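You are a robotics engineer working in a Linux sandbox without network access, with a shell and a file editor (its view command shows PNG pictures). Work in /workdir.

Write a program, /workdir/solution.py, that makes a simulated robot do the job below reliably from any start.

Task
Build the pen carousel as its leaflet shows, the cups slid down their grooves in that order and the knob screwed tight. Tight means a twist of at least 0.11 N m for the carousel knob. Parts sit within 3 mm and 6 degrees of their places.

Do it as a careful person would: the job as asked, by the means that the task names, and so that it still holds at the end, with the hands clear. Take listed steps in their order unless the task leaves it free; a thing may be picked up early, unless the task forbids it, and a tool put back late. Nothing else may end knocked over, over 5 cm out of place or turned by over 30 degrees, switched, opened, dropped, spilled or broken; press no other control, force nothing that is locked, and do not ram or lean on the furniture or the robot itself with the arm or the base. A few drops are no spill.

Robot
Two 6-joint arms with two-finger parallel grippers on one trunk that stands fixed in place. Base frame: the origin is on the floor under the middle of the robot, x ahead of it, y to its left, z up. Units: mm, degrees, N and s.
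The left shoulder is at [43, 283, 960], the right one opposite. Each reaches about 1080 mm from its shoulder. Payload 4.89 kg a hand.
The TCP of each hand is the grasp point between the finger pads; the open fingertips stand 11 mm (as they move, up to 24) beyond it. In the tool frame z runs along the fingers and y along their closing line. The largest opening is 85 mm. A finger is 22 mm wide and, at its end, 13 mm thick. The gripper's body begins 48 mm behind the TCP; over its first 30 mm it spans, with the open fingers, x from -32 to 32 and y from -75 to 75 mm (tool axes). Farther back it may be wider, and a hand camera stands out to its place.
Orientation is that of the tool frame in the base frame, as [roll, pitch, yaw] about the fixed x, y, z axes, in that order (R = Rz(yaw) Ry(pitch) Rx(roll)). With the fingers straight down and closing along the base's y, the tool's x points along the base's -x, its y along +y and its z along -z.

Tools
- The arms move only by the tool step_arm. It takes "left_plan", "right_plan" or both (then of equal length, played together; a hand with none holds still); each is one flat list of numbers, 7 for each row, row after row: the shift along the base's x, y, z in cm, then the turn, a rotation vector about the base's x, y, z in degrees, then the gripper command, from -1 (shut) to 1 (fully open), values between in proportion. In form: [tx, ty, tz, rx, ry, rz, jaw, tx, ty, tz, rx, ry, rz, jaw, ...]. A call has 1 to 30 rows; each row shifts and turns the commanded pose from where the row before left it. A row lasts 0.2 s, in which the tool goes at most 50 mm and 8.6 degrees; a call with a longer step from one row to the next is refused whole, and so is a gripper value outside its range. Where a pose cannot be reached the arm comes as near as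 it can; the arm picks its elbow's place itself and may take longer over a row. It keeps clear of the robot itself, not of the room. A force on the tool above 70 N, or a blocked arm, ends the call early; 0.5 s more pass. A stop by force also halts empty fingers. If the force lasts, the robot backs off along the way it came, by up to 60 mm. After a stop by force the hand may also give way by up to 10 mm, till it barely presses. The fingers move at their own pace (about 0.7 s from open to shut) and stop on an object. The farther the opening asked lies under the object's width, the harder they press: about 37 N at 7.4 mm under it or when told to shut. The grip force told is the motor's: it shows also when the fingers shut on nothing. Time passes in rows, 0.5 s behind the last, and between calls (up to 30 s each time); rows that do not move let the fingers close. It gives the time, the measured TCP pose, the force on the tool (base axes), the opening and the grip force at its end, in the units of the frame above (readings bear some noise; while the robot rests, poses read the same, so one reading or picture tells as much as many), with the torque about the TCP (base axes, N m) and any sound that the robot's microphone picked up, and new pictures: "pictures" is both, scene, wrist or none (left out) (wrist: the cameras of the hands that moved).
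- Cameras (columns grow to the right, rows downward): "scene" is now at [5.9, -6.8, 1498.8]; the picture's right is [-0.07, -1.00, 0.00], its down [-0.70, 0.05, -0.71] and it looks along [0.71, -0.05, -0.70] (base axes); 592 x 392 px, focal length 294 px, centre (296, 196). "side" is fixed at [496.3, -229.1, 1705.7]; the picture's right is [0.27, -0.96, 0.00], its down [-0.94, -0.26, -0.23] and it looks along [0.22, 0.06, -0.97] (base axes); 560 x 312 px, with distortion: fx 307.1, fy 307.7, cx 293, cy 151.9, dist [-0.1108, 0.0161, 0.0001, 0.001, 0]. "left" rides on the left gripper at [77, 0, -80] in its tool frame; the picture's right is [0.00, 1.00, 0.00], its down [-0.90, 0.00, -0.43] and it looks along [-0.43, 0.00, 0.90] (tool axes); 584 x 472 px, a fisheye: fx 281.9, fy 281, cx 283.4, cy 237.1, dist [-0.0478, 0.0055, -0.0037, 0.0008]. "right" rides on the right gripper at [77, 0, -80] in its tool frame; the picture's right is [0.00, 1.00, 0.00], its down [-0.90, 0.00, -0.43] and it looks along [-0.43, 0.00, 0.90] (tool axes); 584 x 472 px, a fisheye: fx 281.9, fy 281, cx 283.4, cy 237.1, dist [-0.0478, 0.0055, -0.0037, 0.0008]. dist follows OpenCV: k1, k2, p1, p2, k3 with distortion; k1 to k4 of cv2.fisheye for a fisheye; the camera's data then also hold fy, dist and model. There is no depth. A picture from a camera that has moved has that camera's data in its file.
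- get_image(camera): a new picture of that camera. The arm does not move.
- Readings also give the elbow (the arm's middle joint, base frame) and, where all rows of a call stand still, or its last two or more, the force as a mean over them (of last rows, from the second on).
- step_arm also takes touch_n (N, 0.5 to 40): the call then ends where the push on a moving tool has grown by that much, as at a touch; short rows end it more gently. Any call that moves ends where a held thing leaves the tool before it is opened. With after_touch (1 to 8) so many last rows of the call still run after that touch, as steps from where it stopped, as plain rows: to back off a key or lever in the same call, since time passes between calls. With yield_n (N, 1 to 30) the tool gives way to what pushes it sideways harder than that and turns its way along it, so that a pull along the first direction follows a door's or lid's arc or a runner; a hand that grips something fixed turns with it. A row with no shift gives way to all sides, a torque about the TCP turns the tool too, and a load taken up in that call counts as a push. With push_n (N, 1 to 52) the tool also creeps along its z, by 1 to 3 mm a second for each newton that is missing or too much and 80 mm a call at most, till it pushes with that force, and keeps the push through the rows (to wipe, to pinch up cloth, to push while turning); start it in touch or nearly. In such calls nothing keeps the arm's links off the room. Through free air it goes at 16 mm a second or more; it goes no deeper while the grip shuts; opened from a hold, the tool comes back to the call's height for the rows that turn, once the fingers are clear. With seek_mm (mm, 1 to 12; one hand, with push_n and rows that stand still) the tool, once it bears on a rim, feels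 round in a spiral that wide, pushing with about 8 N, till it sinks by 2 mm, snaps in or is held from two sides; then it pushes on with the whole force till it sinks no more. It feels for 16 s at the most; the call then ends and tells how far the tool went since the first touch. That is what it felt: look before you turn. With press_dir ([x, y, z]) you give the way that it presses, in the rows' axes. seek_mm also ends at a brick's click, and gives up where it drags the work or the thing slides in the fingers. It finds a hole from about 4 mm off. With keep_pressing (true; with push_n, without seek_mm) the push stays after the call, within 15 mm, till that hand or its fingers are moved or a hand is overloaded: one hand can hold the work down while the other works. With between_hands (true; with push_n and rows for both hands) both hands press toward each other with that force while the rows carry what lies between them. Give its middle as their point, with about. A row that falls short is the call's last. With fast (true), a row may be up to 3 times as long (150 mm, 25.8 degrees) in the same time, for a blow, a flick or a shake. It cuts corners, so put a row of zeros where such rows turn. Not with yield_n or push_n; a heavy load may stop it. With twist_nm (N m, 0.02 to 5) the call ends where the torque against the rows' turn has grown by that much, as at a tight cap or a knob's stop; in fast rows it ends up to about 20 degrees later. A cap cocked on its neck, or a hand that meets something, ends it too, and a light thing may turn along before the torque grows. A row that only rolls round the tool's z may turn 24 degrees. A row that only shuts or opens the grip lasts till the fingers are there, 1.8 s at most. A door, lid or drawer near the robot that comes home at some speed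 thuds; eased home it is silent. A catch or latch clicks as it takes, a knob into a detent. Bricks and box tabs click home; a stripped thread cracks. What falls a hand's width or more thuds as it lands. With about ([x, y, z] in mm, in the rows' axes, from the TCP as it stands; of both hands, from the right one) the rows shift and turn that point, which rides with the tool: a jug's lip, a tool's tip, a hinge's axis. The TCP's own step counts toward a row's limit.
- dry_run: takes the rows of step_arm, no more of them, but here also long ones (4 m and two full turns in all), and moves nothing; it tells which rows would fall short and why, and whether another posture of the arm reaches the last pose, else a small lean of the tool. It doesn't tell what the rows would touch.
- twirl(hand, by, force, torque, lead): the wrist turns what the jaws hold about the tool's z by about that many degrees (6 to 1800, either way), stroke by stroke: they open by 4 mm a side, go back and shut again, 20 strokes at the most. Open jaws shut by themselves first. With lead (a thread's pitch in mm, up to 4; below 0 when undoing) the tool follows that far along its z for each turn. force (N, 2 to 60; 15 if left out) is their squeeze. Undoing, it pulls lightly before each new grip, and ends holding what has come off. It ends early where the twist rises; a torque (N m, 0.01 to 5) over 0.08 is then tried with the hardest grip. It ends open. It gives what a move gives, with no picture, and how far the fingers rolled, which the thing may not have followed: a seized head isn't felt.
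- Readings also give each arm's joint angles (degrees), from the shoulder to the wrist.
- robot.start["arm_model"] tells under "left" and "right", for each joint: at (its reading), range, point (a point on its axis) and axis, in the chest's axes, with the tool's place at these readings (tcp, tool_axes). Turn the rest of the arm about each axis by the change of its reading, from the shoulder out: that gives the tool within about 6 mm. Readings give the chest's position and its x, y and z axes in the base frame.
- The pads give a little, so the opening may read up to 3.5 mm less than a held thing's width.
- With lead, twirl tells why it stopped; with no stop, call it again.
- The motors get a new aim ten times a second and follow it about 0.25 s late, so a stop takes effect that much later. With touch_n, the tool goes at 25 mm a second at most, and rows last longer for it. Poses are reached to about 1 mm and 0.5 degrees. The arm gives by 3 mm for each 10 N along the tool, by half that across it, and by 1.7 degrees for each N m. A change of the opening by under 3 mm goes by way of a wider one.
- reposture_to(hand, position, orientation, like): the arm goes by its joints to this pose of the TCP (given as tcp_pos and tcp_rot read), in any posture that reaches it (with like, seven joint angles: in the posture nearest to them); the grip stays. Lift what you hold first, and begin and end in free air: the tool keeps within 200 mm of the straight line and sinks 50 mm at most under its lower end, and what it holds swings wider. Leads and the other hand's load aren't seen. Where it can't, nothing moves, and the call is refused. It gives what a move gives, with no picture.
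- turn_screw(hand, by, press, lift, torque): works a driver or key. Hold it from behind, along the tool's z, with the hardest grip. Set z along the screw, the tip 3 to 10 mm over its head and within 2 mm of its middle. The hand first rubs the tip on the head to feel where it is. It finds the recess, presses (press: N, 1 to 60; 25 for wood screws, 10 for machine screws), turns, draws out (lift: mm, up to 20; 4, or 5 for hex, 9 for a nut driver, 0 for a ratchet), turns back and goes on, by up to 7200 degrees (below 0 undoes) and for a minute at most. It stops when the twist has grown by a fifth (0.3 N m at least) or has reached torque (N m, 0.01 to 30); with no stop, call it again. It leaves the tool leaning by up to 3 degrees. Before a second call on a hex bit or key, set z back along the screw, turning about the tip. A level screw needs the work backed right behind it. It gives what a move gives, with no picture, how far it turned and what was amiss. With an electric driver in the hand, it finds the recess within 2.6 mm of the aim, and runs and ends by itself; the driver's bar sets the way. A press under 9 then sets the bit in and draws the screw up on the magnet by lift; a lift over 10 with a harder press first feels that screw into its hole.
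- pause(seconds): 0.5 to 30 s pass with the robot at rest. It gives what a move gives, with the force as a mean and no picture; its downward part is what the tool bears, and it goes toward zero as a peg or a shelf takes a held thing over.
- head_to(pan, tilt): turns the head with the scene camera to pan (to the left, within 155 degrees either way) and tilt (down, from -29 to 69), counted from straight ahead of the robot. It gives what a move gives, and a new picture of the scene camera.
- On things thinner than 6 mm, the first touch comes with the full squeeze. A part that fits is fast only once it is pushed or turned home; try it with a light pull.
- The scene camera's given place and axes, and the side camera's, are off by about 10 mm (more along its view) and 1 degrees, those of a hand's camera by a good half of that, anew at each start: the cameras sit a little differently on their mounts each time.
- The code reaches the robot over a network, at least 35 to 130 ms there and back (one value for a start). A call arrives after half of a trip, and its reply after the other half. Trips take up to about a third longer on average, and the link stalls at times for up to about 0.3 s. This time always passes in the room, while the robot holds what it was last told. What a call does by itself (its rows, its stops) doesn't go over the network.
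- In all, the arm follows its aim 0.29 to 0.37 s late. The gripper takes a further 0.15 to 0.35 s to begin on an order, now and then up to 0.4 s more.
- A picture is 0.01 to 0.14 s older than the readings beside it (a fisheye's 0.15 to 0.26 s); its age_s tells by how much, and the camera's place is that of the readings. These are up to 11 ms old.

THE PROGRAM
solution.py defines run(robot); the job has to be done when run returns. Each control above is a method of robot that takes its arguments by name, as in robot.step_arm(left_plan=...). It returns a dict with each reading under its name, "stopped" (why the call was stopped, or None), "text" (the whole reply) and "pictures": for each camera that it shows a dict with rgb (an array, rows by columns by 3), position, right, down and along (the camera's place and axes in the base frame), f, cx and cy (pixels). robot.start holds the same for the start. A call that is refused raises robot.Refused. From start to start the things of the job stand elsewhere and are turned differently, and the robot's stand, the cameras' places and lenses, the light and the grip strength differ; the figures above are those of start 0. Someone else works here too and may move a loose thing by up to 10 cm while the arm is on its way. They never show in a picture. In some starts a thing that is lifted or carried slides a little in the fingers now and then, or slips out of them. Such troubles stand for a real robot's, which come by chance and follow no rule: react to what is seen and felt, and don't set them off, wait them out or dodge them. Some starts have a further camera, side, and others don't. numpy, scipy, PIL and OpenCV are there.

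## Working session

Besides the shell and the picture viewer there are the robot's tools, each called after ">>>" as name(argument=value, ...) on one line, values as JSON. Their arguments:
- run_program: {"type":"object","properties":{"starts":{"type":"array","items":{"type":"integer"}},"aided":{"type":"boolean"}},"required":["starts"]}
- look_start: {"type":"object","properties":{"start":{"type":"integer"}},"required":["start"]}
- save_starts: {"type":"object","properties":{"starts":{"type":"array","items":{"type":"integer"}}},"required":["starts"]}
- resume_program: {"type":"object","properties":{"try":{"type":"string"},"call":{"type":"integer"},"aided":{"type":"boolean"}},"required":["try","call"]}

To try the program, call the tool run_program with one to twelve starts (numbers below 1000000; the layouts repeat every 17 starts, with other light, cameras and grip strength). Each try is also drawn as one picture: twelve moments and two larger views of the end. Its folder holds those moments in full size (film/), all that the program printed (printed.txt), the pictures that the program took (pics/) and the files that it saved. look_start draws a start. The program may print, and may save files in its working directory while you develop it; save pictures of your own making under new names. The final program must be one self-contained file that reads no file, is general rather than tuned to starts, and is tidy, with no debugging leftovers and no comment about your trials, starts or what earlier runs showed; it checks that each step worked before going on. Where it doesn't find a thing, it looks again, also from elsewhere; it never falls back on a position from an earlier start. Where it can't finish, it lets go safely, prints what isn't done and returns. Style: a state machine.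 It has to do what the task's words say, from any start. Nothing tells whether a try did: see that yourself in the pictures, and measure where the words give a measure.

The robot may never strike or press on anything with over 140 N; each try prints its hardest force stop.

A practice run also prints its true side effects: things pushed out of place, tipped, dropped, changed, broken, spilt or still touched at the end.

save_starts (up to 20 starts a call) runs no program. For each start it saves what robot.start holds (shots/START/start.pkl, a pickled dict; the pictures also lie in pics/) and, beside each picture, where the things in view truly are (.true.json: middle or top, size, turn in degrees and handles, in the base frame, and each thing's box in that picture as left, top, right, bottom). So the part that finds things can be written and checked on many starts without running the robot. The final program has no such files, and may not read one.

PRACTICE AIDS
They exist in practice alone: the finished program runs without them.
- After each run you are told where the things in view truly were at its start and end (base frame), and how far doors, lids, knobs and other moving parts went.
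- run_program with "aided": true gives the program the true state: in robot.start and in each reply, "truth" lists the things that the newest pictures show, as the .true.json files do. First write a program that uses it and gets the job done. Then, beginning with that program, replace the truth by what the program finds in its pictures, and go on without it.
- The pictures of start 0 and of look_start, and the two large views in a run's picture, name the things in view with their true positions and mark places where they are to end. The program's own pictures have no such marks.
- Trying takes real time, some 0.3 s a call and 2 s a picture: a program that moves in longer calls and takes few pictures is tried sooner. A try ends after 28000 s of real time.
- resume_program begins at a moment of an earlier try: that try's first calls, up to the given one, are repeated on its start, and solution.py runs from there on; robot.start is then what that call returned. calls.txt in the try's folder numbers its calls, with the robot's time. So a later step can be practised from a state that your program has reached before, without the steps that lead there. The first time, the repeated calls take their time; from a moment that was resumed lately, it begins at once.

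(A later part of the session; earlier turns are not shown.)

```bash
cd /workdir && cat src/a_geometry.py src/b_shapes.py
```

```text
"""Builds the pen carousel: ring, turntable, the four cups in the leaflet's order, then the knob.

The parts are found and measured by fitting their outlines to the pictures of the hand cameras,
whose mounts are calibrated on the way. A state machine looks, picks the next step from what it
sees, does it with guarded moves and looks again. Units: mm, degrees, N; base frame.
"""
import itertools
from collections import Counter
from dataclasses import dataclass, field, replace
from functools import cached_property, lru_cache, partial
from operator import itemgetter

import cv2
import numpy as np
from scipy import ndimage
from scipy.spatial import ConvexHull
from scipy.spatial.transform import Rotation

# ------------------------------------------------------------------ geometry

UP = np.array([0.0, 0.0, 1.0])


def unit(vectors):
    vectors = np.asarray(vectors, float)
    return vectors / np.maximum(np.linalg.norm(vectors, axis=-1, keepdims=True), 1e-9)


def turn(vector):
    return Rotation.from_rotvec(vector, degrees=True).as_matrix()


def spin(angle):
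    return turn([0, 0, angle])


def turn_vector(matrix):
    return Rotation.from_matrix(matrix).as_rotvec(degrees=True)


def wrap(angle):
    return (angle + 180) % 360 - 180


def direction(vector):
    return np.degrees(np.arctan2(vector[1], vector[0]))


def circle_points(count):
    angles = np.arange(count) * 2 * np.pi / count
    return np.stack([np.cos(angles), np.sin(angles), np.zeros(count)], 1)


def grid(*axes):
    return np.stack(np.meshgrid(*axes, indexing="ij"), -1).reshape(-1, len(axes))


def square_of_shifts(reach, step=2.0):
    return grid(*[np.arange(-reach, reach + 0.1, step)] * 2, [0])


class Pose:
    def __init__(self, p=(0, 0, 0), R=np.eye(3)):
        self.p, self.R = np.array(p, float), np.array(R, float)

    def __matmul__(self, other):
        return Pose(self.world(other.p), self.R @ other.R)

    def inverse(self):
        return Pose(-self.p @ self.R, self.R.T)

    def world(self, points):
        return np.asarray(points) @ self.R.T + self.p

    def local(self, points):
        return (np.asarray(points) - self.p) @ self.R

    def shifted(self, shift):
        return Pose(self.p + shift, self.R)

    def nudged(self, step):
        """Shifted by step[:3] and turned about its own origin by step[3:]."""
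        return Pose(self.p + step[:3], turn(step[3:]) @ self.R)

    def step_from(self, other):
        return np.r_[self.p - other.p, turn_vector(self.R @ other.R.T)]

    @property
    def tilt(self):
        return np.degrees(np.arccos(np.clip(self.R[2, 2], -1, 1)))

    @property
    def upright(self):
        """The orientation without its tilt."""
        return spin(direction(self.R[:, 0]))


class Solid:
    """The convex hull of some corners, with points along its edges."""

    def __init__(self, corners, colour=None):
        self.corners, self.colour = np.asarray(corners, float), colour
        hull = ConvexHull(self.corners)
        self.planes = np.unique(hull.equations.round(4), axis=0)
        self.triangles = self.corners[hull.simplices]
        points = [self.corners]
        for face, others in enumerate(hull.neighbors):
            for k, other in enumerate(others):
                if other > face and hull.equations[face, :3] @ hull.equations[other, :3] < 0.999:
                    a, b = np.delete(self.triangles[face], k, 0)
                    points.append(np.linspace(a, b, int(np.linalg.norm(b - a) / 10) + 2)[1:-1])
        self.skin = np.vstack(points)


def box(xs, ys, zs, colour=None):
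    return Solid(grid(xs, ys, zs), colour)


def lathe(profile, colour=None):
    """A round solid, from the radii and heights of its rims."""
    rim = circle_points(16 if max(profile)[0] > 15 else 8)
    return Solid(np.vstack([radius * rim + height * UP for radius, height in profile]), colour)


def drum(radius, bottom, top, colour=None):
    return lathe([(radius, bottom), (radius, top)], colour)


def edge_rows(centres, tangents, radius, facing, spread):
    """Samples of a rounded edge. It shows where a line of sight grazes it within spread of
    the way it is facing; with no spread it is a crease, which shows from all sides."""
    def column(value, width):
        return np.broadcast_to(value, (len(centres), width))
    limit = -2 if spread is None else np.cos(np.radians(spread))
    return np.vstack([
        np.hstack([centres, column(side * tangents, 3), column(radius, 1), column(facing, 3), column(limit, 1)])
        for side in ((1,) if spread is None else (1, -1))])


def straight_edge(a, b, radius=0.0, facing=UP, spread=None):
    a, b = np.array(a, float), np.array(b, float)
    centres = np.linspace(a, b, int(np.linalg.norm(b - a) / 3) + 2)
    return edge_rows(centres, unit(b - a), radius, unit(facing), spread)


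def plain_face(points, facing):
    """Samples of a face that shows no edges; they have no tangents."""
    return edge_rows(points, np.zeros(3), 0, facing, 65)[:len(points)]


def rod_edge(radius, bottom, top):
    return straight_edge(bottom * UP, top * UP, radius, spread=180)


def rim_edge(radius, height, fillet=0.0, slope=45, spread=45):
    """The slope is the angle by which the edge faces upward."""
    radial, (out, up) = circle_points(int(16 + radius)), spin(slope)[:2, 0]
    centres = radial * (radius - fillet) + UP * (height - np.sign(slope) * fillet)
    return edge_rows(centres, np.cross(UP, radial), fillet, out * radial + up * UP, spread)


class Shape:
    """Solids, which hide things and must be kept clear of, and the edges that show in pictures."""

    def __init__(self, solids, edges=()):
        self.solids = list(solids)
        self.edges = np.vstack([np.zeros((0, 11)), *edges])

    def __add__(self, other):
        return Shape(self.solids + other.solids, [self.edges, other.edges])

    def placed(self, pose):
        edges = self.edges.copy()
        edges[:, :3] = pose.world(edges[:, :3])
        edges[:, 3:6] = edges[:, 3:6] @ pose.R.T
        edges[:, 7:10] = edges[:, 7:10] @ pose.R.T
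        return Shape([Solid(pose.world(s.corners), s.colour) for s in self.solids], [edges])

    @cached_property
    def planes(self):
        most = max(len(s.planes) for s in self.solids)
        return np.array([s.planes[np.arange(most) % len(s.planes)] for s in self.solids], np.float32)

    @cached_property
    def skin(self):
        return np.vstack([s.skin for s in self.solids])

    @cached_property
    def middle(self):
        return (self.skin.min(0) + self.skin.max(0)) / 2

    @cached_property
    def radius(self):
        return np.linalg.norm(self.skin - self.middle, axis=1).max()

    @cached_property
    def faces(self):
        """Points spread evenly over the surface, and the colour of each."""
        triangles = np.vstack([s.triangles for s in self.solids])
        colours = np.array([s.colour for s in self.solids for _ in s.triangles])
        sides = triangles[:, 1:] - triangles[:, :1]
        areas = np.linalg.norm(np.cross(sides[:, 0], sides[:, 1]), axis=1)
        chance = np.random.default_rng(0)
        chosen = chance.choice(len(areas), 150, p=areas / areas.sum())
        points = np.einsum("nk,nkd->nd", chance.dirichlet([1, 1, 1], len(chosen)), triangles[chosen])
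        return points, colours[chosen]

    def heights(self, points):
        return (self.planes[..., :3] @ np.asarray(points, np.float32).T) + self.planes[..., 3:]

    def distance(self, points):
        return self.heights(points).max(1).min(0)

    def hides(self, points, eye, skin=0.9):
        """Which points a solid hides from the eye; its outer skin counts as clear."""
        near, far = self.heights(points) + skin, self.heights([eye]) + skin
        crossing = near / np.where(np.abs(near - far) < 1e-6, -1e-6, near - far)
        enter = np.where(near > far + 1e-6, crossing, 0).max(1)
        leave = np.where(near > far + 1e-6, 1, crossing).min(1)
        return (np.maximum(enter, 0) < np.minimum(leave, 1)).any(0)

    def outline(self, eye):
        """The points of the edges that show from the eye, and their tangents. Rims seen end-on do not count."""
        centres, tangents, radii, facing, limits = np.split(self.edges, [3, 6, 7, 10], 1)
        rays = centres - eye
        rays -= (rays * tangents).sum(1, keepdims=True) * tangents
        lean = np.minimum(radii / np.maximum(np.linalg.norm(rays, axis=1, keepdims=True), 1e-6), 0.9)
        lean[~tangents.any(1)] = 1
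        normals = np.cross(tangents, unit(rays)) * np.sqrt(1 - lean ** 2) - unit(rays) * lean
        end_on = (np.abs((unit(centres - eye) * tangents).sum(1)) > 0.85) & (np.abs(tangents[:, 2]) < 0.1)
        shown = ((normals * facing).sum(1) >= limits[:, 0]) & ~end_on
        points, tangents = (centres + radii * normals)[shown], tangents[shown]
        free = ~self.hides(points, eye)
        return points[free], tangents[free]


@dataclass(eq=False)
class Body:
    shape: Shape
    pose: Pose

    @property
    def middle(self):
        return self.pose.world(self.shape.middle)

    @property
    def skin(self):
        return self.pose.world(self.shape.skin)

    def at(self, pose):
        return Body(self.shape, pose)

    def distance(self, points):
        """The least distance to any of the points; distances over 40 count as 40."""
        points = points[np.linalg.norm(points - self.middle, axis=1) < self.shape.radius + 40]
        return min(40, self.shape.distance(self.pose.local(points)).min()) if len(points) else 40

    def gap(self, other):
        if np.linalg.norm(self.middle - other.middle) > self.shape.radius + other.shape.radius + 40:
            return 40
        return min(self.distance(other.skin), other.distance(self.skin))

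    def hides(self, points, eye, skin=0.9):
        return self.shape.hides(self.pose.local(points), self.pose.local(eye), skin)


# ------------------------------------------------------------------ the kit and the gripper
# Each part's origin lies in the middle of its underside.

FOOT_RADIUS, FOOT_TOP, POST_TOP = 70.0, 16.0, 151.0
RING_RADIUS, RING_HEIGHT = 20.9, 8.7
PLATE_RADIUS, PLATE_TOP, HUB_HALF, HUB_TOP, SLEEVE_RADIUS, SLEEVE_TOP = 83.6, 4.5, 25.8, 59.6, 10.7, 112.0
CUP_HALF, TONGUE_OUT, TONGUE_HALF, TONGUE_TOP, CUP_ORBIT = 24.8, 30.9, 7.85, 55.0, 51.0
KNOB_RADIUS, KNOB_HEIGHT, KNOB_SEAT, THREAD_LENGTH, THREAD_PITCH = 15.9, 25.2, 138.0, 9.0, 1.25
CUP_HEIGHTS = {"red": 100.0, "yellow": 88.0, "teal": 76.0, "blue": 64.0}   # counter-clockwise from above
QUARTERS = [spin(90 * k) for k in range(4)]
SPREAD = 17    # how much wider than a part the fingers open


def foot_shape():
    return Shape(
        [drum(FOOT_RADIUS, 0, FOOT_TOP, "grey"), drum(5, FOOT_TOP, POST_TOP, "grey")],
        [rim_edge(FOOT_RADIUS, 13.2), rim_edge(FOOT_RADIUS, 3, slope=-45),
         rod_edge(4.85, FOOT_TOP + 10, 137), rod_edge(4, 141, POST_TOP - 2), rim_edge(4, POST_TOP, 0.8)])


def ring_shape():
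    return Shape(
        [drum(RING_RADIUS, 0, RING_HEIGHT, "brass")],
        [rim_edge(20.75, RING_HEIGHT, spread=None), rim_edge(RING_RADIUS, 0, 0.5, slope=-45),
         rim_edge(5.7, RING_HEIGHT, spread=None)])


def turntable_shape():
    a = HUB_HALF
    edges = [rim_edge(PLATE_RADIUS, PLATE_TOP, spread=None),
             rod_edge(SLEEVE_RADIUS, HUB_TOP + 3, SLEEVE_TOP - 3), rim_edge(SLEEVE_RADIUS, SLEEVE_TOP, 1),
             rim_edge(5.2, SLEEVE_TOP, spread=None)]
    for Q in QUARTERS:
        edges += [straight_edge(Q @ [a, a, 7], Q @ [a, a, HUB_TOP - 2], 0, Q @ [1, 1, 0], 45),
                  straight_edge(Q @ [a - 6, -5, HUB_TOP], Q @ [a - 6, 5, HUB_TOP])]
        for side in (1, -1):
            edges += [straight_edge(Q @ [a, side * 9, HUB_TOP], Q @ [a, side * (a - 2), HUB_TOP]),
                      straight_edge(Q @ [a, side * 5.6, 8], Q @ [a, side * 5.6, HUB_TOP - 3])]
    return Shape([drum(PLATE_RADIUS, 0, PLATE_TOP, "white"), box([-a, a], [-a, a], [0, HUB_TOP], "white"),
                  drum(SLEEVE_RADIUS, HUB_TOP, SLEEVE_TOP, "white")], edges)


def cup_shape(colour):
    """A cup without its tongue: it looks the same from its four sides."""
    top, a, corner, fillet, wall = CUP_HEIGHTS[colour], CUP_HALF, 5.0, 0.8, 2.9
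    b, outer, inner = a - corner, a - fillet, a - wall + fillet
    edges = []
    for Q in QUARTERS:
        edges.append(straight_edge(Q @ [b, b, 4], Q @ [b, b, top - 4], corner, Q @ [1, 1, 0], 45))
        for x, z, facing in ((outer, top - fillet, [1, 0, 1]), (inner, top - fillet, [-1, 0, 1]),
                             (outer, 2.2, [1, 0, -1])):
            edges.append(straight_edge(Q @ [x, 1 - b, z], Q @ [x, b - 1, z], fillet, Q @ facing, 45))
    corners = [Q @ [a, side * (a - 3), z] for Q in QUARTERS for side in (1, -1) for z in (0, top)]
    return Shape([Solid(corners, colour)], edges)


@lru_cache(maxsize=None)
def tongue_shape(colour):
    """The dovetail on a cup's -x side."""
    x, y = -TONGUE_OUT, TONGUE_HALF
    return Shape([box([x, -CUP_HALF], [-y, y], [0, TONGUE_TOP], colour)],
                 [straight_edge([x, side * y, 8], [x, side * y, TONGUE_TOP - 2]) for side in (1, -1)]
                 + [straight_edge([x, 2 - y, TONGUE_TOP], [x, y - 2, TONGUE_TOP])])


@lru_cache(maxsize=None)
def facings(colour):
    """The eight poses in which a cup without its tongue fills the same space; four are upside down."""
    return [end @ Pose(R=Q) for end in (Pose(), Pose(CUP_HEIGHTS[colour] * UP, turn([180, 0, 0]))) for Q in QUARTERS]


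def knob_shape():
    r, top, collar, low, high = KNOB_RADIUS, KNOB_HEIGHT, 5.0, 8.0, 22.5
    return Shape(
        [lathe([(10, collar), (r, low - 1), (r, high), (14, top)], "black"), drum(10, 0, collar, "black")],
        [rim_edge(14, top, spread=None), plain_face(grid(*[np.linspace(-8, 8, 4)] * 2, [top]), UP),
         rim_edge(r, high, slope=17, spread=17), rod_edge(r, low + 1, high - 1), rim_edge(r, low, slope=-30, spread=30),
         rod_edge(10, 1, collar - 1), rim_edge(10, 0, spread=None), rim_edge(4.2, 0, spread=None)])


@dataclass(eq=False)
class Part:
    name: str
    plain: Shape          # its shape while it is not known which way it faces
    period: int           # the turn after which that shape looks the same again; 0 if it is round
    width: float          # between the pads
    grip: float           # the height of the point that the pads hold
    depth: float          # how far the fingertips go past that point
    entry: float = 0.0    # its height over the table where it meets its mate
    seat: Pose = None     # its place in the foot's frame
    glide: float = 0.0    # how far it may slide down to its seat by itself
    body: Body = None     # where it was seen last
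    lost: bool = True
    votes: np.ndarray = None    # for a cup: the evidence for each of its facings, the likeliest first
    close_views: list = field(default_factory=list)    # taken to settle its facing

    @property
    def is_cup(self):
        return self.name.endswith("cup")

    @property
    def colour(self):
        return self.plain.solids[0].colour

    @property
    def opening(self):
        """A cup that has tumbled may have to be taken across its tongue."""
        return self.width + SPREAD + 6 * (self.is_cup and self.body.pose.tilt > 30)

    def distance(self, place):
        """How near it comes to a place, seen from above."""
        return np.hypot(*(self.body.skin - place)[:, :2].T).min()

    @property
    def facing_is_known(self):
        if not self.is_cup or len(self.close_views) > 4:
            return True
        return self.votes[0] - self.votes[1:].max() > (0.9 if self.votes[0] > 0.5 else 1.5)


def kit():
    """The parts in the leaflet's order."""
    plate = FOOT_TOP + RING_HEIGHT
    cups = [Part(colour + " cup", cup_shape(colour), 90, 2 * CUP_HALF, height - 19, 11, plate + HUB_TOP,
                 Pose(R=Q) @ Pose([CUP_ORBIT, 0, plate + PLATE_TOP]), 8)
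            for Q, (colour, height) in zip(QUARTERS, CUP_HEIGHTS.items())]
    return [Part("foot", foot_shape(), 0, 10, POST_TOP - 18, 20),
            Part("ring", ring_shape(), 0, 2 * RING_RADIUS, RING_HEIGHT / 2, 10, POST_TOP, Pose(FOOT_TOP * UP), 95),
            Part("turntable", turntable_shape(), 90, 2 * SLEEVE_RADIUS, SLEEVE_TOP - 18, 20, POST_TOP,
                 Pose(plate * UP)),
            *cups,
            Part("knob", knob_shape(), 0, 2 * KNOB_RADIUS, 16, 12, POST_TOP, Pose(KNOB_SEAT * UP))]


def fingertip(opening):
    """How far the fingertips stand beyond the TCP; they swing out as the gripper shuts."""
    return np.sqrt(57.15 ** 2 - (opening / 2 - 5.1) ** 2) - 32.2


@lru_cache(maxsize=None)
def gripper_shape(opening, trim=0):
    """Camera, plug, body, palm and fingers in the tool frame; trim shortens the fingertips."""
    tip, inner = fingertip(opening), opening / 2
    solids = [box([30, 92], [-16, 16], [-105, -66]), box([-62, -30], [-25, 25], [-105, -68]),
              drum(40, -190, -80), box([-32, 32], [-42, 42], [-80, -48])]
    for side in (1, -1):
        solids.append(box([-11, 11], [side * inner, side * (inner + 13)], [tip - 38, tip - trim]))
        profile = [(inner, tip - 38), (inner + 14, tip - 32), (inner + 34, tip - 44), (72, -62), (72, -95), (10, -62)]
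        solids.append(Solid([(x, side * y, z) for x in (-18, 18) for y, z in profile]))
    return Shape(solids)
```

```bash
cd /workdir && cat src/c_vision.py src/d_arm.py
```

```text
# ------------------------------------------------------------------ pictures

WORK_AREA = ((540, 1080), (-560, 380))    # x and y of the table that the hands can serve
MIDDLE_OF_TABLE = grid(np.arange(680, 900, 12), np.arange(-330, 200, 12), [0])
HUES = {"red": 4, "brass": 41, "yellow": 45, "teal": 175, "blue": 225}
SHADES = {"black": (0.85, 0.5), "grey": (1.05, 0.65), "white": (0.95, 1.4)}    # brightness: not yet, fully
FINE = (3, 3, 2, 2, 1.5, 1.5)    # how many pixels away edges are sought in the rounds of a fit
COARSE = (9, 4, *FINE)


def ramp(values, low, high):
    return np.clip((values - low) / (high - low), 0, 1)


def sample(image, pixels):
    """The image at the pixels, of any leading shape; zero outside it."""
    shape = (*pixels.shape[:-1], *image.shape[2:])
    if not pixels.size:
        return np.zeros(shape, np.float32)
    rows = pixels.reshape(len(pixels), -1, 2).astype(np.float32)
    return cv2.remap(image, rows, None, cv2.INTER_LINEAR).reshape(shape)


@dataclass(eq=False)
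class Mount:
    """A hand camera's pose in the tool frame."""
    pose: Pose


class View:
    """A hand camera's picture, with the pose of the tool that took it."""

    def __init__(self, picture, pose, mount, opening, table):
        self.picture, self.pose, self.mount, self.table = picture, pose, mount, table
        self.hiding = [Body(Shape(gripper_shape(round(opening)).solids[3:]), pose)]
        self.colour_maps = {}

    @property
    def camera(self):
        return self.pose @ self.mount.pose

    @cached_property
    def image(self):
        return cv2.GaussianBlur(self.picture["rgb"].astype(np.float32), (0, 0), 0.6)

    @cached_property
    def grain(self):
        """The edges' directions as doubled angles: length 1 at a clear edge, 0 on a plain face."""
        levels = cv2.GaussianBlur(np.sqrt(self.image + 8), (0, 0), 0.6)
        gx, gy = cv2.Sobel(levels, -1, 1, 0), cv2.Sobel(levels, -1, 0, 1)
        xx, yy, xy = (gx * gx).sum(2), (gy * gy).sum(2), (gx * gy).sum(2)
        return np.dstack([xx - yy, 2 * xy]) / (xx + yy + 1.5)[..., None]

    @cached_property
    def hsv(self):
        """The picture's colours, balanced so that the table is grey and has brightness 1."""
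        points = MIDDLE_OF_TABLE + self.table * UP
        colours = sample(self.image, self.pixels(points[self.shows(points)]))
        colours = colours[np.ptp(colours, axis=1) < 0.25 * colours.max(1, initial=1)]
        grey = np.median(colours, 0) if len(colours) > 20 else np.full(3, 120)
        return cv2.cvtColor((self.image / grey).astype(np.float32), cv2.COLOR_RGB2HSV)

    def colour_map(self, colour):
        """How well each pixel has the colour, from 0 to 1. Brass may also mirror the lamp."""
        if colour not in self.colour_maps:
            hue, saturation, value = cv2.split(self.hsv)
            if colour in HUES:
                match = ramp(np.abs(wrap(hue - HUES[colour])), 22, 12) * ramp(saturation, 0.28, 0.45)
            else:
                match = ramp(value, *SHADES[colour]) * ramp(saturation, 0.3, 0.18)
            glare = 0.35 * ramp(value, 1.15, 1.4) * (colour == "brass")
            self.colour_maps[colour] = np.maximum(match, glare)
        return self.colour_maps[colour]

    def pixels(self, points):
        x, y, z = np.moveaxis(self.camera.local(points), -1, 0)
        lens, off_axis = self.picture, np.sqrt(x * x + y * y) + 1e-9
        angle = np.arctan2(off_axis, z)
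        scale = angle * np.polyval([*lens["dist"][::-1], 1], angle ** 2) / off_axis
        return np.stack([lens["cx"] + lens["f"] * x * scale, lens["cy"] + lens["fy"] * y * scale], -1)

    def pixel_slopes(self, points):
        """How the points' pixels change per millimetre along x, y and z."""
        return (self.pixels(points + 0.1 * np.eye(3)[:, None]) - self.pixels(points)) / 0.1

    def shows(self, points, others=()):
        """Which points lie in the picture, hidden neither by the fingers nor by the other bodies."""
        eye, pixels = self.camera.p, self.pixels(points)
        size = np.array(self.picture["rgb"].shape[1::-1])
        shown = (np.abs(pixels - size / 2) < size / 2 - 6).all(1)
        shown &= np.linalg.norm(pixels - size / 2, axis=1) < 0.47 * size[0]
        shown &= self.camera.local(points)[:, 2] > 20
        for body in (*self.hiding, *others):
            shown[shown] = ~body.hides(points[shown], eye, skin=0.2)
        return shown

    def outline(self, body, others=()):
        """The points of the body's edges that should show, their pixels and the normals there."""
        points, tangents = body.shape.outline(body.pose.local(self.camera.p))
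        points, tangents = body.pose.world(points), tangents @ body.pose.R.T
        shown = self.shows(points, others)
        points, tangents = points[shown], tangents[shown]
        pixels = self.pixels(points)
        along = unit(self.pixels(points + 0.1 * tangents) - pixels)
        return points, pixels, along[:, ::-1] * [1, -1]

    def agreement(self, pixels, normals):
        """How well the picture has edges with these normals at the pixels, and none where there is no normal."""
        doubled = np.stack([normals[:, 0] ** 2 - normals[:, 1] ** 2, 2 * normals[:, 0] * normals[:, 1]], 1)
        grain = sample(self.grain, pixels)
        agreement, plain = grain[..., 0] * doubled[:, 0] + grain[..., 1] * doubled[:, 1], ~normals.any(1)
        agreement[..., plain] = 0.9 - 1.5 * np.linalg.norm(grain[..., plain, :], axis=-1)
        return agreement

    def nearest_edges(self, pixels, normals, reach):
        """How far along each normal the likeliest edge lies, and how strong it is."""
        offsets = np.arange(-reach - 1, reach + 1.01, 0.5)
        line = pixels[:, None] + offsets[:, None] * normals[:, None]
        beside = (normals[:, ::-1] * [1, -1])[:, None]
        profile = sum(sample(self.image, line + k * beside) for k in (-1, 0, 1)) / 3
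        slope, offsets = np.linalg.norm(profile[:, 2:] - profile[:, :-2], axis=-1), offsets[2:-2]
        left, centre, right = slope[:, :-2], slope[:, 1:-1], slope[:, 2:]
        merit = (centre > left) * (centre >= right) * np.sqrt(centre) * np.exp(-(offsets / reach) ** 2)
        best = np.arange(len(pixels)), merit.argmax(1)
        bend = np.minimum(left[best] - 2 * centre[best] + right[best], -1e-6)
        between = np.clip(0.25 * (left[best] - right[best]) / bend, -0.25, 0.25)
        return offsets[best[1]] + between, centre[best] * (merit[best] > 0)


class Prior:
    """Where a pose is expected, with the spread of its three shifts and three turns about the axes."""

    def __init__(self, pose, spread, axes=np.eye(3)):
        scale = np.kron(np.eye(2), axes.T) / np.array(spread, float)[:, None]
        self.pose, self.weight = pose, scale.T @ scale


def edge_equations(view, body, reach, others):
    """The pixel distances from a body's outline to the picture's edges, their weights, and how
    they change with the poses of the body, the tool and the camera's mount. With a long reach,
    the outline first slides as a whole to where it suits the picture best."""
    points, pixels, normals = view.outline(body, others)
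    slide, trust = np.zeros(2), 1.0
    if reach > 3 and len(points):
        slides = grid(*[np.arange(-reach, reach + 1)] * 2)
        scores = view.agreement(pixels[::3] + slides[:, None], normals[::3]).mean(1)
        slide, trust, reach = slides[scores.argmax()], ramp(scores.max(), 0.2, 0.5), 3
    misses, strength = view.nearest_edges(pixels + slide, normals, reach)
    weights = trust * ramp(strength, 2, 15) / (1 + (misses / (0.4 * reach)) ** 2) / (0.45 * reach) ** 2
    misses += normals @ slide
    slopes = (view.pixel_slopes(points) * normals).sum(-1).T

    def change(origin, axes=np.eye(3)):
        return np.hstack([slopes @ axes, np.radians(np.cross(points - origin, slopes)) @ axes])
    return misses, weights, {body: change(body.pose.p), view: -change(view.pose.p),
                             view.mount: -change(view.camera.p, view.pose.R)}


def fit(bodies, views, priors, reaches, others=()):
    """Moves all that has a prior (bodies, views, mounts) until the outlines lie on the edges."""
    slots = {thing: slice(6 * k, 6 * k + 6) for k, thing in enumerate(priors)}
    for reach in reaches:
        normal, pull = np.zeros((6 * len(slots),) * 2), np.zeros(6 * len(slots))
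        for thing, prior in priors.items():
            normal[slots[thing], slots[thing]] += prior.weight
            pull[slots[thing]] += prior.weight @ prior.pose.step_from(thing.pose)
        for view, body in itertools.product(views, bodies):
            rest = [other for other in (*bodies, *others) if other is not body]
            misses, weights, changes = edge_equations(view, body, reach, rest)
            free = [(slots[thing], change) for thing, change in changes.items() if thing in slots]
            for rows, change in free:
                pull[rows] += change.T @ (weights * misses)
                for columns, other in free:
                    normal[rows, columns] += change.T @ (weights[:, None] * other)
        step = np.linalg.solve(normal, pull)
        for thing, slot in slots.items():
            thing.pose = thing.pose.nudged(step[slot])


def search(shape, poses, shifts, views, others=(), each_alone=False):
    """For each pose, its best shift by the agreement of the outline: (agreement, pose), best first.
    Views that are not calibrated yet each choose a shift alone."""
    found = []
    for pose in poses:
        sums, count = [], 10
        for view in views:
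            points, pixels, normals = view.outline(Body(shape, pose), others)
            some = slice(0, None, len(points) // 70 + 1)
            moved = pixels[some] + np.tensordot(shifts, view.pixel_slopes(points[some]), 1)
            sums.append(view.agreement(moved, normals[some]).sum(1))
            count += len(points[some])
        if each_alone:
            score, shift = np.max(sums, 1).sum(), np.median(shifts[np.argmax(sums, 1)], 0)
        else:
            score, shift = np.sum(sums, 0).max(), shifts[np.sum(sums, 0).argmax()]
        found.append((score / count, pose.shifted(shift)))
    return sorted(found, key=itemgetter(0), reverse=True)


def edge_support(body, views, others=()):
    """How well the pictures show the body's outline, from about 0 to 1."""
    return np.concatenate([np.zeros(10), *(view.agreement(*view.outline(body, others)[1:]) for view in views)]).mean()


def colour_support(body, views, others=()):
    """How well the pictures show the body's colours, from 0 to 1."""
    points, names, matches = body.pose.world(body.shape.faces[0]), body.shape.faces[1], [np.zeros(3)]
    for view in views:
        shown = view.shows(points, (body, *others))
        for colour in set(names):
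            matches.append(sample(view.colour_map(colour), view.pixels(points[shown & (names == colour)])))
    return np.concatenate(matches).mean()


def is_shown(body, views, others, least):
    return edge_support(body, views, others) > least and colour_support(body, views, others) > 0.25


def blobs(shape, views, table, count):
    """The places on the table where the shape's colours stand out most from their surroundings."""
    xs, ys = (np.arange(*span, 9.0) for span in WORK_AREA)
    places = grid(xs, ys, [table]).astype(np.float32)
    outermost = np.argsort(-np.linalg.norm(shape.faces[0][:, :2], axis=1))[:60:2]
    points, names = shape.faces[0][outermost] * [0.85, 0.85, 1], shape.faces[1][outermost]
    around = (np.linalg.norm(shape.skin[:, :2], axis=1).max() + 12) * circle_points(12)
    total, seen = np.zeros(len(places)), np.full(len(places), 0.7)
    for view in views:
        shown = view.shows(places + shape.middle)
        seen += shown
        for colour in set(names):
            inside, outside = (sample(view.colour_map(colour), view.pixels(places[shown, None] + offsets)).mean(1)
                               for offsets in (points[names == colour], around))
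            total[shown] += (inside - outside) * np.mean(names == colour)
    contrast = (total / seen).reshape(len(xs), len(ys))
    peaks = np.flatnonzero((contrast == ndimage.maximum_filter(contrast, 7)) & (contrast > 0.08))
    return places[peaks[np.argsort(-contrast.flat[peaks])[:count]]].astype(float)


def tongue_evidence(view, cup, colour, others):
    """Above 0 if the view shows a tongue on the cup's -x side, by its creases or its bulge; below 0 if none."""
    tongue, own = Body(tongue_shape(colour), cup.pose), view.outline(cup)[1]
    if len(own) < 20:
        return 0
    _, pixels, normals = view.outline(tongue, (cup, *others))
    apart = np.linalg.norm(pixels[:, None] - own, axis=2).min(1) > 3.5
    creases = view.agreement(pixels[apart], normals[apart]) - 0.33
    ridge = cup.pose.world(grid([1.5 - TONGUE_OUT], np.linspace(-6, 6, 4), np.linspace(8, TONGUE_TOP - 3, 12)))
    pixels = view.pixels(ridge[view.shows(ridge, (cup, *others))])
    hull = cv2.convexHull(view.pixels(cup.skin).astype(np.float32))
    beside = np.array([cv2.pointPolygonTest(hull, tuple(pixel), True) < -1.2 for pixel in pixels], bool)
    bulge = sample(view.colour_map(colour), pixels[beside]) - 0.5
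    slant = np.linalg.norm(np.cross(unit(cup.middle - view.camera.p), cup.pose.R[:, 2]))
    return ramp(slant, 0.25, 0.45) * (creases.sum() / max(len(creases), 25) + bulge.sum() / max(len(bulge), 20))


def mouth_evidence(view, cup, colour, others):
    """Above 0 if the cup's top shows the edges and shades of an opening; below 0 if it is a plain face."""
    span = np.linspace(-19, 19, 12)
    points = cup.pose.world(grid(span, span, [CUP_HEIGHTS[colour]]))
    shown = view.shows(points, others)
    if shown.mean() < 0.8 or unit(view.camera.p - points.mean(0)) @ cup.pose.R[:, 2] < 0.3:
        return 0
    pixels = view.pixels(points[shown])
    dark, bright = np.percentile(sample(view.image, pixels).max(1), [5, 95])
    return 2 * (np.linalg.norm(sample(view.grain, pixels), axis=1).mean() - dark / max(bright, 1))


def facing_votes(cup, colour, views, others):
    """The evidence in the views for each of a cup's facings."""
    turned, votes = [cup.at(cup.pose @ facing) for facing in facings(colour)], np.zeros(8)
    for view in views:
        upright = mouth_evidence(view, turned[0], colour, others) - mouth_evidence(view, turned[4], colour, others)
        evidence = np.repeat([min(upright, 0), min(-upright, 0)], 4)
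        evidence = evidence + [tongue_evidence(view, body, colour, others) for body in turned]
        votes += ramp(np.linalg.norm(cup.middle - view.camera.p), 600, 300) * evidence
    return votes


# ------------------------------------------------------------------ the arms

FINGERS_DOWN = np.diag([-1.0, 1.0, -1.0])
WIDE_OPEN = 85
ARM_RADIUS = 62          # of the wrist's housings and the forearm
MOST_ROLL = 168          # of the last joint, either way
HELD = (4, 1.5, 4, 0.7, 4, 2)    # spreads of a held part's pose; the second axis is the closing line


class Trouble(Exception):
    """A step did not go as planned."""


def tool_pose(position, heading, pitch=0.0):
    """Fingers down with the camera behind them along the heading, pitched to point ahead."""
    return Pose(position, spin(heading) @ turn([0, -pitch, 0]) @ FINGERS_DOWN)


class Arm:
    def __init__(self, robot, name, readings):
        self.robot, self.name, self.readings = robot, name, readings
        self.opening = WIDE_OPEN
        self.parked = False
        self.load = None     # the held part's body, in the tool frame
        model, picture = readings["arm_model"][name], readings["pictures"][name]
        points, axes, tcp = np.array(model["point"]), np.array(model["axis"]), np.array(model["tcp"])
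        self.shoulder = points[0] + readings["chest position"]
        self.length = sum(np.linalg.norm(np.cross(points[j] - points[i], axes[1])) for i, j in ((1, 3), (3, 4)))
        self.side_offset = (points[6] - points[0]) @ axes[1]
        self.wrist_length = abs((points[6] - points[5]) @ axes[5])
        self.hand_length = abs((tcp - points[5]) @ axes[6])
        axes = Rotation.from_matrix(np.transpose([picture[key] for key in ("right", "down", "along")]))
        self.mount = Mount(self.tool.inverse() @ Pose(picture["position"], axes.as_matrix()))
        self.lens = picture
        self.aim = self.tool     # where the last order sends the tool

    @property
    def tool(self):
        angles = Rotation.from_euler("xyz", self.readings[self.name + "_tcp_rot"], degrees=True)
        return Pose(self.readings[self.name + "_tcp_pos"], angles.as_matrix())

    @property
    def width(self):
        return self.readings[self.name + "_gripper_width"]

    @property
    def force(self):
        return np.array(self.readings[self.name + "_wrist_force"])

    @property
    def side(self):
        return np.sign(self.shoulder[1])

    def carried(self, tool):
        """The bodies that the hand would hold at that pose."""
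        return [self.load.at(tool @ self.load.pose)] if self.load else []

    def posture(self, tool):
        """The reach to spare, the last joint's angle, the arm's azimuth and points in wrist and forearm."""
        along = tool.R[:, 2]
        wrist = tool.p - self.hand_length * along - self.shoulder
        azimuth = direction(wrist) - np.degrees(np.arcsin(self.side_offset / max(np.hypot(*wrist[:2]), 200)))
        across = spin(azimuth)[:, 1]
        forward = unit(np.cross(along, across))
        bend = wrist - self.wrist_length * forward
        forearm = bend - self.side_offset * across
        roll = direction([-tool.R[:, 0] @ forward, -tool.R[:, 1] @ forward])
        points = self.shoulder + np.array([wrist, bend, forearm, 0.88 * forearm, 0.76 * forearm])
        return self.length - np.linalg.norm(forearm), roll, azimuth, points

    def spare(self, tool):
        return self.posture(tool)[0]

    def reaches(self, tool, spare=6):
        left, roll, _, _ = self.posture(tool)
        return left > spare and abs(roll) < MOST_ROLL

    def drawn_in(self, tool, spare=6):
        """The pose, brought nearer to the shoulder if it is out of reach."""
        while self.spare(tool) < spare:
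            tool = tool.shifted(2 * unit((self.shoulder - tool.p) * [1, 1, 0]))
        return tool

    def line(self, start, goal, stride, twist=8):
        """Poses along a straight way that turns the way round which the last joint allows."""
        def heading(tool):
            azimuth = self.posture(tool)[2]
            return azimuth + wrap(direction(tool.R[:, 1]) - 90 - azimuth)
        swing = heading(goal) - heading(start)
        rest = turn_vector(spin(-swing) @ goal.R @ start.R.T)
        count = int(max(np.linalg.norm(goal.p - start.p) / stride, (abs(swing) + np.linalg.norm(rest)) / twist)) + 1
        return [Pose(start.p + t * (goal.p - start.p), spin(t * swing) @ turn(t * rest) @ start.R)
                for t in np.linspace(0, 1, count + 1)]

    def call(self, control, **arguments):
        reply = getattr(self.robot, control)(**arguments)
        self.readings.update(reply)
        if reply["stopped"] or control == "twirl":
            self.aim = self.tool
        return reply["stopped"] or ""

    def follow(self, poses, **options):
        """Runs from the first of the poses through the others; tells whether a touch ended that."""
        jaw = 2 * self.opening / WIDE_OPEN - 1
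        for first in range(0, len(poses) - 1, 30):
            piece = poses[first:first + 31]
            steps = [b.step_from(a) for a, b in zip(piece, piece[1:])]
            plan = [float(value) for step in steps for value in (*(step[:3] / 10), *step[3:], jaw)]
            stopped = self.call("step_arm", **{self.name + "_plan": plan}, **options)
            if "as much as was asked" in stopped:
                return True
            if stopped:
                raise Trouble(stopped)
            self.aim = self.tool if "push_n" in options else piece[-1]
        return False

    def move(self, goal, stride=45, **options):
        return self.follow(self.line(self.aim, goal, stride), **options)

    def rise(self, height, stride=25):
        """Goes straight up, as far as the reach allows."""
        self.follow([self.drawn_in(tool, 2) for tool in self.line(self.aim, self.aim.shifted(height * UP), stride)])

    def settle(self, goal):
        """Goes to a pose and corrects it until it reads right to about half a millimetre sideways."""
        if np.linalg.norm(goal.step_from(self.aim)) > 0.3:
            self.move(goal, stride=10)
        for _ in range(3):
            error = self.tool.step_from(goal)
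            if np.hypot(*error[:2]) < 0.55 and abs(error[2]) < 1.5:
                break
            self.aim = goal.nudged(0.8 * error)
            self.move(goal, stride=10)

    def set_opening(self, opening):
        if opening != self.opening:
            self.opening = opening
            self.move(self.aim)

    def look(self, table):
        self.call("pause", seconds=0.5)
        picture = self.robot.get_image(camera=self.name)["pictures"][self.name]
        return View(picture, self.tool, self.mount, self.width, table)

    def measure_load(self, view):
        """Finds where the held part sits in the fingers, even if it has slid or swung;
        tells whether the view shows it."""
        expected, = self.carried(view.pose)
        closing = view.pose.R[:, 1]
        across = unit(np.cross(closing, expected.pose.R[:, 2]))

        def fitted(pose, reaches):
            body, axes = expected.at(pose), np.stack([across, closing, np.cross(across, closing)], 1)
            fit([body], [view], {body: Prior(pose, HELD, axes)}, reaches)
            return edge_support(body, [view]), body

        def likeliest(swings, drops, slips, shifts):
            poses = [view.pose @ Pose(R=turn([0, swing, 0])) @ view.pose.inverse()
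                     @ expected.pose.shifted(slip * across - drop * UP)
                     for swing, drop, slip in grid(swings, drops, slips)]
            return [pose for _, pose in search(expected.shape, poses, shifts, [view])[:3]]

        starts = [expected.pose, *likeliest([0], np.arange(-4.5, 26, 1.5), [0], square_of_shifts(4, 0.8))]
        edges, body = max((fitted(pose, FINE) for pose in starts), key=itemgetter(0))
        if edges < 0.62:
            shifts = grid(*[np.arange(-4, 4.1)] * 2) @ [across, UP]
            starts = (likeliest(range(-48, 49, 6), range(0, 41, 8), [0], shifts)
                      + likeliest([0], range(0, 33, 4), range(-24, 25, 6), shifts))
            fits = [fitted(pose, COARSE) for pose in starts]
            better = [found for found in fits if found[0] > max(edges + 0.12, 0.48)]
            edges, body = max(better, key=itemgetter(0), default=(edges, body))
        view.hiding.append(body)
        seen = edges > 0.4 and colour_support(body, [view]) > 0.25
        if seen:
            self.load = body.at(view.pose.inverse() @ body.pose)
        return seen

    def imagine(self, tool):
        """A view from that pose, good only for telling what would show."""
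        view = View(self.lens, tool, self.mount, self.width, None)
        view.hiding += self.carried(tool)
        return view

    def viewpoint(self, target, distance, heading, pitch):
        """The tool pose from which the camera sees the target clear of the fingers."""
        tool = tool_pose([0, 0, 0], heading, pitch)
        camera = tool @ self.mount.pose
        return tool.shifted(target - camera.world(distance * unit([0, 0.12, 1])))


class Stance:
    """The space that an arm fills with its hand at a pose."""

    def __init__(self, arm, tool, opening, carried=()):
        self.bodies = [Body(gripper_shape(round(opening), trim=5), tool), *carried]
        self.links = arm.posture(tool)[3]

    @property
    def bottom(self):
        return min(self.links[:, 2].min() - ARM_RADIUS, *(body.skin[:, 2].min() for body in self.bodies))

    def gap(self, other):
        links = other.shape.distance(other.pose.local(self.links)).min() - ARM_RADIUS
        return min(links, *(other.gap(body) for body in self.bodies))
```

```bash
cd /workdir && cat src/e_table.py
```

```text
# ------------------------------------------------------------------ what is known of the table

USUAL_TABLE_HEIGHT = 730.0    # a first guess; the survey measures it
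STANDING = (15, 15, 0.4, 0.15, 0.15, 10)    # spreads of a part's pose
TUMBLED = (10, 10, 5, 10, 10, 10)
SEATED = (0.5, 0.5, 5, 1, 1, 3)
ON_POST = (2, 2, 5, 1, 1, 3)


def lying_turns(part):
    """The turns from upright in which a part can come to rest."""
    if part.name == "turntable":
        return [turn([0, tilt, 0]) @ spin(angle) for tilt in (25, 126) for angle in (0, 45)]
    return [turn([0, tilt, 0]) for tilt in ((90,) if part.is_cup else (90, 180) if part.name == "knob" else ())]


def leaning_poses():
    """The poses, in the foot's frame, in which the turntable leans on the post with its rim on the table."""
    leaning = [Pose([5, 0, 0] - PLATE_RADIUS * turn([0, 180 - tilt, 0])[:, 0], turn([0, tilt, 0]) @ spin(angle))
               for tilt in (40, 50, 60, 68) for angle in (0, 45)]
    return [Pose(R=spin(angle)) @ pose for angle in range(0, 360, 10) for pose in leaning]


def resting(shape, place, R, floor):
    """The pose with the shape's middle over the place and its lowest point on the floor."""
    return Pose([*(place - R @ shape.middle)[:2], floor - (shape.skin @ R[2]).min()], R)


def laid_flat(body, floor):
    """The pose in which a box comes to rest if it tips onto its nearest face."""
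    R = body.pose.R
    normal = max([*R.T, *-R.T], key=itemgetter(2))
    angle = np.degrees(np.arccos(min(normal[2], 1)))
    return resting(body.shape, body.middle, turn(angle * unit(np.cross(normal, UP))) @ R, floor)


def wedge(toward, start, slope, height, table):
    """Unknown ground that rises away from the parts, beyond start in the direction toward."""
    profile = [(start, 0), (start + slope * height, height), (start + 400, height), (start + 400, 0)]
    corners = [(x, y, table + z) for x, z in profile for y in (-1200, 1200)]
    return Body(Shape([Solid(corners)]), Pose(R=spin(toward)))


class Table:
    """The table's height, the growing carousel (base) and the parts that are still loose."""

    def __init__(self):
        self.height = USUAL_TABLE_HEIGHT
        self.base, *self.loose = kit()
        self.built = []
        self.held = None
        self.clutter = np.zeros((0, 3))    # points of the table that foreign things cover
        self.footprints = np.zeros((0, 2))
        self.ground = None       # the sides of the footprints' hull
        self.surroundings = []

    @property
    def parts(self):
        return [self.base, *self.loose]

    @property
    def lost(self):
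        return [part for part in self.parts if part.lost]

    @property
    def lying(self):
        """The loose parts whose places on the table are known."""
        return [part for part in self.loose if not part.lost and part is not self.held]

    def stands_on(self, site):
        return np.linalg.norm(site - self.base.body.pose.p) < 6

    def is_on_post(self, part):
        offset = part.body.pose.p - self.base.body.pose.p
        return part.name == "knob" and np.hypot(*offset[:2]) < 8 and offset[2] > KNOB_SEAT - 8

    def bodies(self, *but):
        return [part.body for part in self.parts if not part.lost and part not in (*but, self.held)]

    def calibrate(self, views, mounts):
        """Finds the cameras' mounts, the table's height and the parts from views of them all."""
        priors = {mount: Prior(mount.pose, (6, 6, 9, 0.8, 0.8, 0.8)) for mount in mounts}
        priors.update({view: Prior(view.pose, (0.25, 0.25, 0.25, 0.03, 0.03, 0.03)) for view in views})

        def adjust(bodies, reaches):
            own = {body: Prior(body.pose, (20, 20, 10, 0.1, 0.1, 20)) for body in bodies}
            fit(bodies, views, {**priors, **own}, reaches)
            self.height = np.median([body.pose.p[2] for body in bodies])

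        places = {part: blobs(part.plain, views, self.height, 4) for part in self.parts}
        rough = []
        for part in self.parts:
            if part.plain.radius > 40 and len(places[part]):
                poses = [Pose(place, R) for place in places[part][:2] for R in self.turns(part)]
                pose = search(part.plain, poses, square_of_shifts(21, 3), views, each_alone=True)[0][1]
                rough.append(Body(part.plain, pose))
        if len(rough) < 3:
            raise Trouble("too few parts are in sight to calibrate the cameras")
        adjust(rough, (16, 10, 6, 4, 3, 2))
        found = [part for part in self.parts if self.locate(part, views, places[part])]
        if len(found) < 4:
            raise Trouble("the pictures do not agree with each other")
        adjust([part.body for part in found], (4, 3, 2, 1.5, 1.5))
        for part in found:
            self.put(part, part.body.pose.shifted((self.height - part.body.pose.p[2]) * UP), views)
        self.map_clutter(views)

    def map_clutter(self, views):
        points = self.points(8.0)
        shown = np.array([view.shows(points, self.bodies()) for view in views])
        coloured = np.array([sample(view.hsv, view.pixels(points))[:, 1] > 0.3 for view in views])
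        points = points[(shown & coloured).sum(0) > 0.5 * shown.sum(0) + 0.5]
        self.clutter = points[np.all([body.shape.distance(body.pose.local(points)) > 8 for body in self.bodies()], 0)]

    @staticmethod
    def turns(part):
        return [spin(angle) for angle in range(0, part.period or 1, 10)]

    def put(self, part, pose, views):
        """Takes note of a part that has been found anew."""
        part.body, part.lost = Body(part.plain, pose), False
        part.votes, part.close_views = np.zeros(8), []
        self.vote(part, views)
        self.footprints = np.vstack([self.footprints, part.body.skin[:, :2]])
        self.ground = ConvexHull(self.footprints).equations
        far, left, right = self.footprints[:, 0].max(), self.footprints[:, 1].max(), -self.footprints[:, 1].min()
        self.surroundings = [wedge(0, far + 15, 0.45, 280, self.height),
                             wedge(90, left + 30, 1, 115, self.height), wedge(-90, right + 30, 1, 115, self.height)]

    def vote(self, part, views):
        """Adds what the views tell of a cup's facing, and turns its frame to the likeliest one."""
        if part.is_cup:
            votes = part.votes + facing_votes(Body(part.plain, part.body.pose), part.colour, views, self.bodies(part))
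            turns = np.array([facing.R for facing in facings(part.colour)])
            best = facings(part.colour)[votes.argmax()]
            part.votes = votes[np.einsum("aij,bij->ab", best.R @ turns, turns).argmax(1)]
            shape = part.plain + tongue_shape(part.colour) if part.facing_is_known else part.plain
            part.body = Body(shape, part.body.pose @ best)

    def fitted(self, shape, pose, spread, views, others, reaches=COARSE):
        """The merit and the body of a fit from the pose. A pose that is flat on the table is the
        likelier one, and one that cuts into it has no merit."""
        body = Body(shape, pose)
        fit([body], views, {body: Prior(pose, spread)}, reaches, others)
        merit = edge_support(body, views, others) - 0.03 * (spread is not STANDING)
        return merit * (body.skin[:, 2].min() > self.height - 6), body

    def locate(self, part, views, places=None, tumbled=False):
        """Seeks a part all over the table, upright or also tumbled; tells whether it was found."""
        shape, others = part.plain, self.bodies(part)
        if places is None:
            places = [place for place in blobs(shape, views, self.height, 8)
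                      if not part.body or np.sum(np.linalg.norm(self.clutter - place, axis=1) < 30) < 8][:4]
        best, best_merit = None, 0.6
        for poses, reach, spread in self.guesses(part, places, tumbled):
            standing = spread is STANDING
            for _, pose in search(shape, poses, square_of_shifts(reach), views, others)[:1 if standing else 3]:
                merit, body = self.fitted(shape, pose, spread, views, others, FINE if standing else COARSE)
                in_sight = any(view.shows(body.middle[None], others)[0] for view in views)
                if merit > best_merit and in_sight and colour_support(body, views, others) > 0.35:
                    best, best_merit = body, merit
            if best_merit > 0.78:
                break
        if best:
            self.put(part, best.pose, views)
        return best is not None

    def guesses(self, part, places, tumbled):
        """Sets of poses that a part may have at the places, each with how far off they may be and their spread."""
        if tumbled and part.name == "turntable" and not self.base.lost:
            yield [self.base.body.pose @ pose for pose in leaning_poses()], 8, TUMBLED
        for place in places:
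            for floor, spread in itertools.product(self.floors(part, place), (STANDING, TUMBLED)[:1 + tumbled]):
                yield [Pose([*place[:2], floor], R) for R in self.turns(part)], 10 + part.plain.radius // 8 * 2, spread
            for lying in lying_turns(part) if tumbled else []:
                turns = [spin(angle) @ lying for angle in range(0, 360, 10)]
                yield [resting(part.plain, place, R, self.height) for R in turns], 24, TUMBLED

    def floors(self, part, place):
        """The heights on which a part may stand at a place: the table, or the carousel's disc."""
        if part is self.base or self.base.lost or np.hypot(*(place - self.base.body.pose.p)[:2]) > PLATE_RADIUS:
            return [self.height]
        return [self.height, self.height + FOOT_TOP + (RING_HEIGHT + PLATE_TOP) * (len(self.built) > 1)]

    def track(self, part, views, spread=TUMBLED):
        """Measures a part near its last pose; tells whether it is still there. The turntable may have spun,
        the knob's two ends may have been mistaken for each other, and a cup that leaned may have fallen flat."""
        shape, poses, others = part.body.shape, [part.body.pose], self.bodies(part)
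        if part is self.base and part.period:
            spun = [poses[0] @ Pose(R=spin(angle)) for angle in range(-40, 41, 4)]
            poses = [search(shape, spun, square_of_shifts(2), views, others)[0][1]]
        if part.name == "knob" and not self.is_on_post(part):
            poses.append(poses[0] @ Pose(KNOB_HEIGHT * UP, turn([180, 0, 0])))
        starts = [(Pose([*pose.p[:2], self.height], pose.upright), STANDING)
                  if pose.tilt < 4 and pose.p[2] < self.height + 3 else (pose, spread) for pose in poses]
        if part.is_cup and starts[0][1] is not STANDING:
            flat = laid_flat(Body(part.plain, poses[0]), self.height)
            starts.append((search(shape, [flat], square_of_shifts(12), views, others)[0][1], STANDING))
        merit, body = max((self.fitted(shape, *start, views, others) for start in starts), key=itemgetter(0))
        part.lost = not (merit > 0 and is_shown(body, views, others, 0.45 if part is self.base else 0.5))
        if not part.lost:
            part.body = body
            self.vote(part, views)
        return not part.lost

    def seats(self, part):
        """The places that the next part may take on the carousel."""
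        first_cup = part.is_cup and not self.built[-1].is_cup
        angles = range(0, 360, 90 if first_cup else 360 if part.is_cup else 15)
        return [self.base.body.pose @ Pose(R=spin(angle)) @ part.seat for angle in angles]

    def seated(self, part, views):
        """The seat in which the views show the part, or None. The carousel may have turned a little."""
        base, others = self.base.body, self.bodies(part, self.base)
        seats = self.seats(part)[:None if part.period else 1]
        seat = search(part.plain, seats, square_of_shifts(0), views, others)[0][1]
        whole = Body(base.shape.placed(seat.inverse() @ base.pose) + part.plain, seat)
        spread = (3, 3, *STANDING[2:]) if self.built or part.period else (1, 1, 0.4, 0.15, 0.15, 0.01)
        fit([whole], views, {whole: Prior(seat, spread)}, (6, 4, *FINE), others)
        base = base.at(whole.pose @ seat.inverse() @ base.pose)
        body = Body(part.plain, whole.pose)
        fit([body], views, {body: Prior(whole.pose, SEATED)}, FINE, [base, *others])
        error = np.abs(body.pose.step_from(whole.pose))
        fits = error[:3].max() < 2.3 and error[3:].max() < 4 and body.pose.p[2] < self.height + part.seat.p[2] + 3.5
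        stayed = np.linalg.norm(base.pose.p - self.base.body.pose.p) < 3.5
        if not (fits and stayed and is_shown(body, views, [base, *others], 0.55)):
            return None
        if part.is_cup:
            votes = facing_votes(body, part.colour, views, [base, *others])
            if votes[0] < votes.max() - 0.6:
                return None
        self.base.body = base
        return whole.pose

    def review(self, view):
        """Marks as lost the parts that the view should show and does not."""
        for part in self.parts:
            if part.lost or part is self.held or np.linalg.norm(part.body.middle - view.camera.p) > 400:
                continue
            others = self.bodies(part)
            whole = len(part.body.shape.outline(part.body.pose.local(view.camera.p))[0])
            if len(view.outline(part.body, others)[0]) > 0.7 * whole:
                (agreement, _), = search(part.body.shape, [part.body.pose], square_of_shifts(3, 1), [view], others)
                part.lost = agreement < 0.3

    def room(self, stance, but=()):
        """The least gap, up to 40 mm, between an arm and anything else."""
        return min([stance.bottom - self.height, *map(stance.gap, self.bodies(*but) + self.surroundings)])

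    def inside(self, points):
        """How far the points lie within the ground that the parts have covered."""
        return -(points[..., :2] @ self.ground[:, :2].T + self.ground[:, 2]).max(-1)

    def points(self, spacing):
        return grid(*(np.arange(*span, spacing) for span in WORK_AREA), [self.height])

    def places(self, radius):
        """Points where a thing of that radius stands on that ground."""
        points = self.points(12.0)
        return points[self.inside(points) > radius]

    def peril(self, body):
        """From 1 upward: how bad a fall would be, from that height, onto other things or off the known ground."""
        skin, middle = body.skin, body.middle
        radius = np.hypot(*(skin - middle)[:, :2].T).max()
        gap = min([100, *(np.hypot(*(other.skin - middle)[:, :2].T).min() - radius for other in self.bodies())])
        fall = max(0, skin[:, 2].min() - self.height)
        return (1 + fall / 40) * (1 + 3 * ramp(gap, 30, -10) + 3 * ramp(self.inside(middle) - radius / 2, 50, -30))

    def mounted(self, part, seat):
        """Adds the part to the carousel, whose frame turns so that the part has its own seat."""
        frame = seat @ part.seat.inverse()
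        added = part.plain + tongue_shape(part.colour) if part.is_cup else part.plain
        self.base.plain = self.base.plain.placed(frame.inverse() @ self.base.body.pose) + added.placed(part.seat)
        self.base.body = Body(self.base.plain, frame)
        self.base.period = 360 if part.is_cup else max(self.base.period, part.period)
        if part.name == "turntable":
            self.base.width, self.base.grip, self.base.depth = 8, POST_TOP - 6, 5
        self.loose.remove(part)
        self.built.append(part)
```

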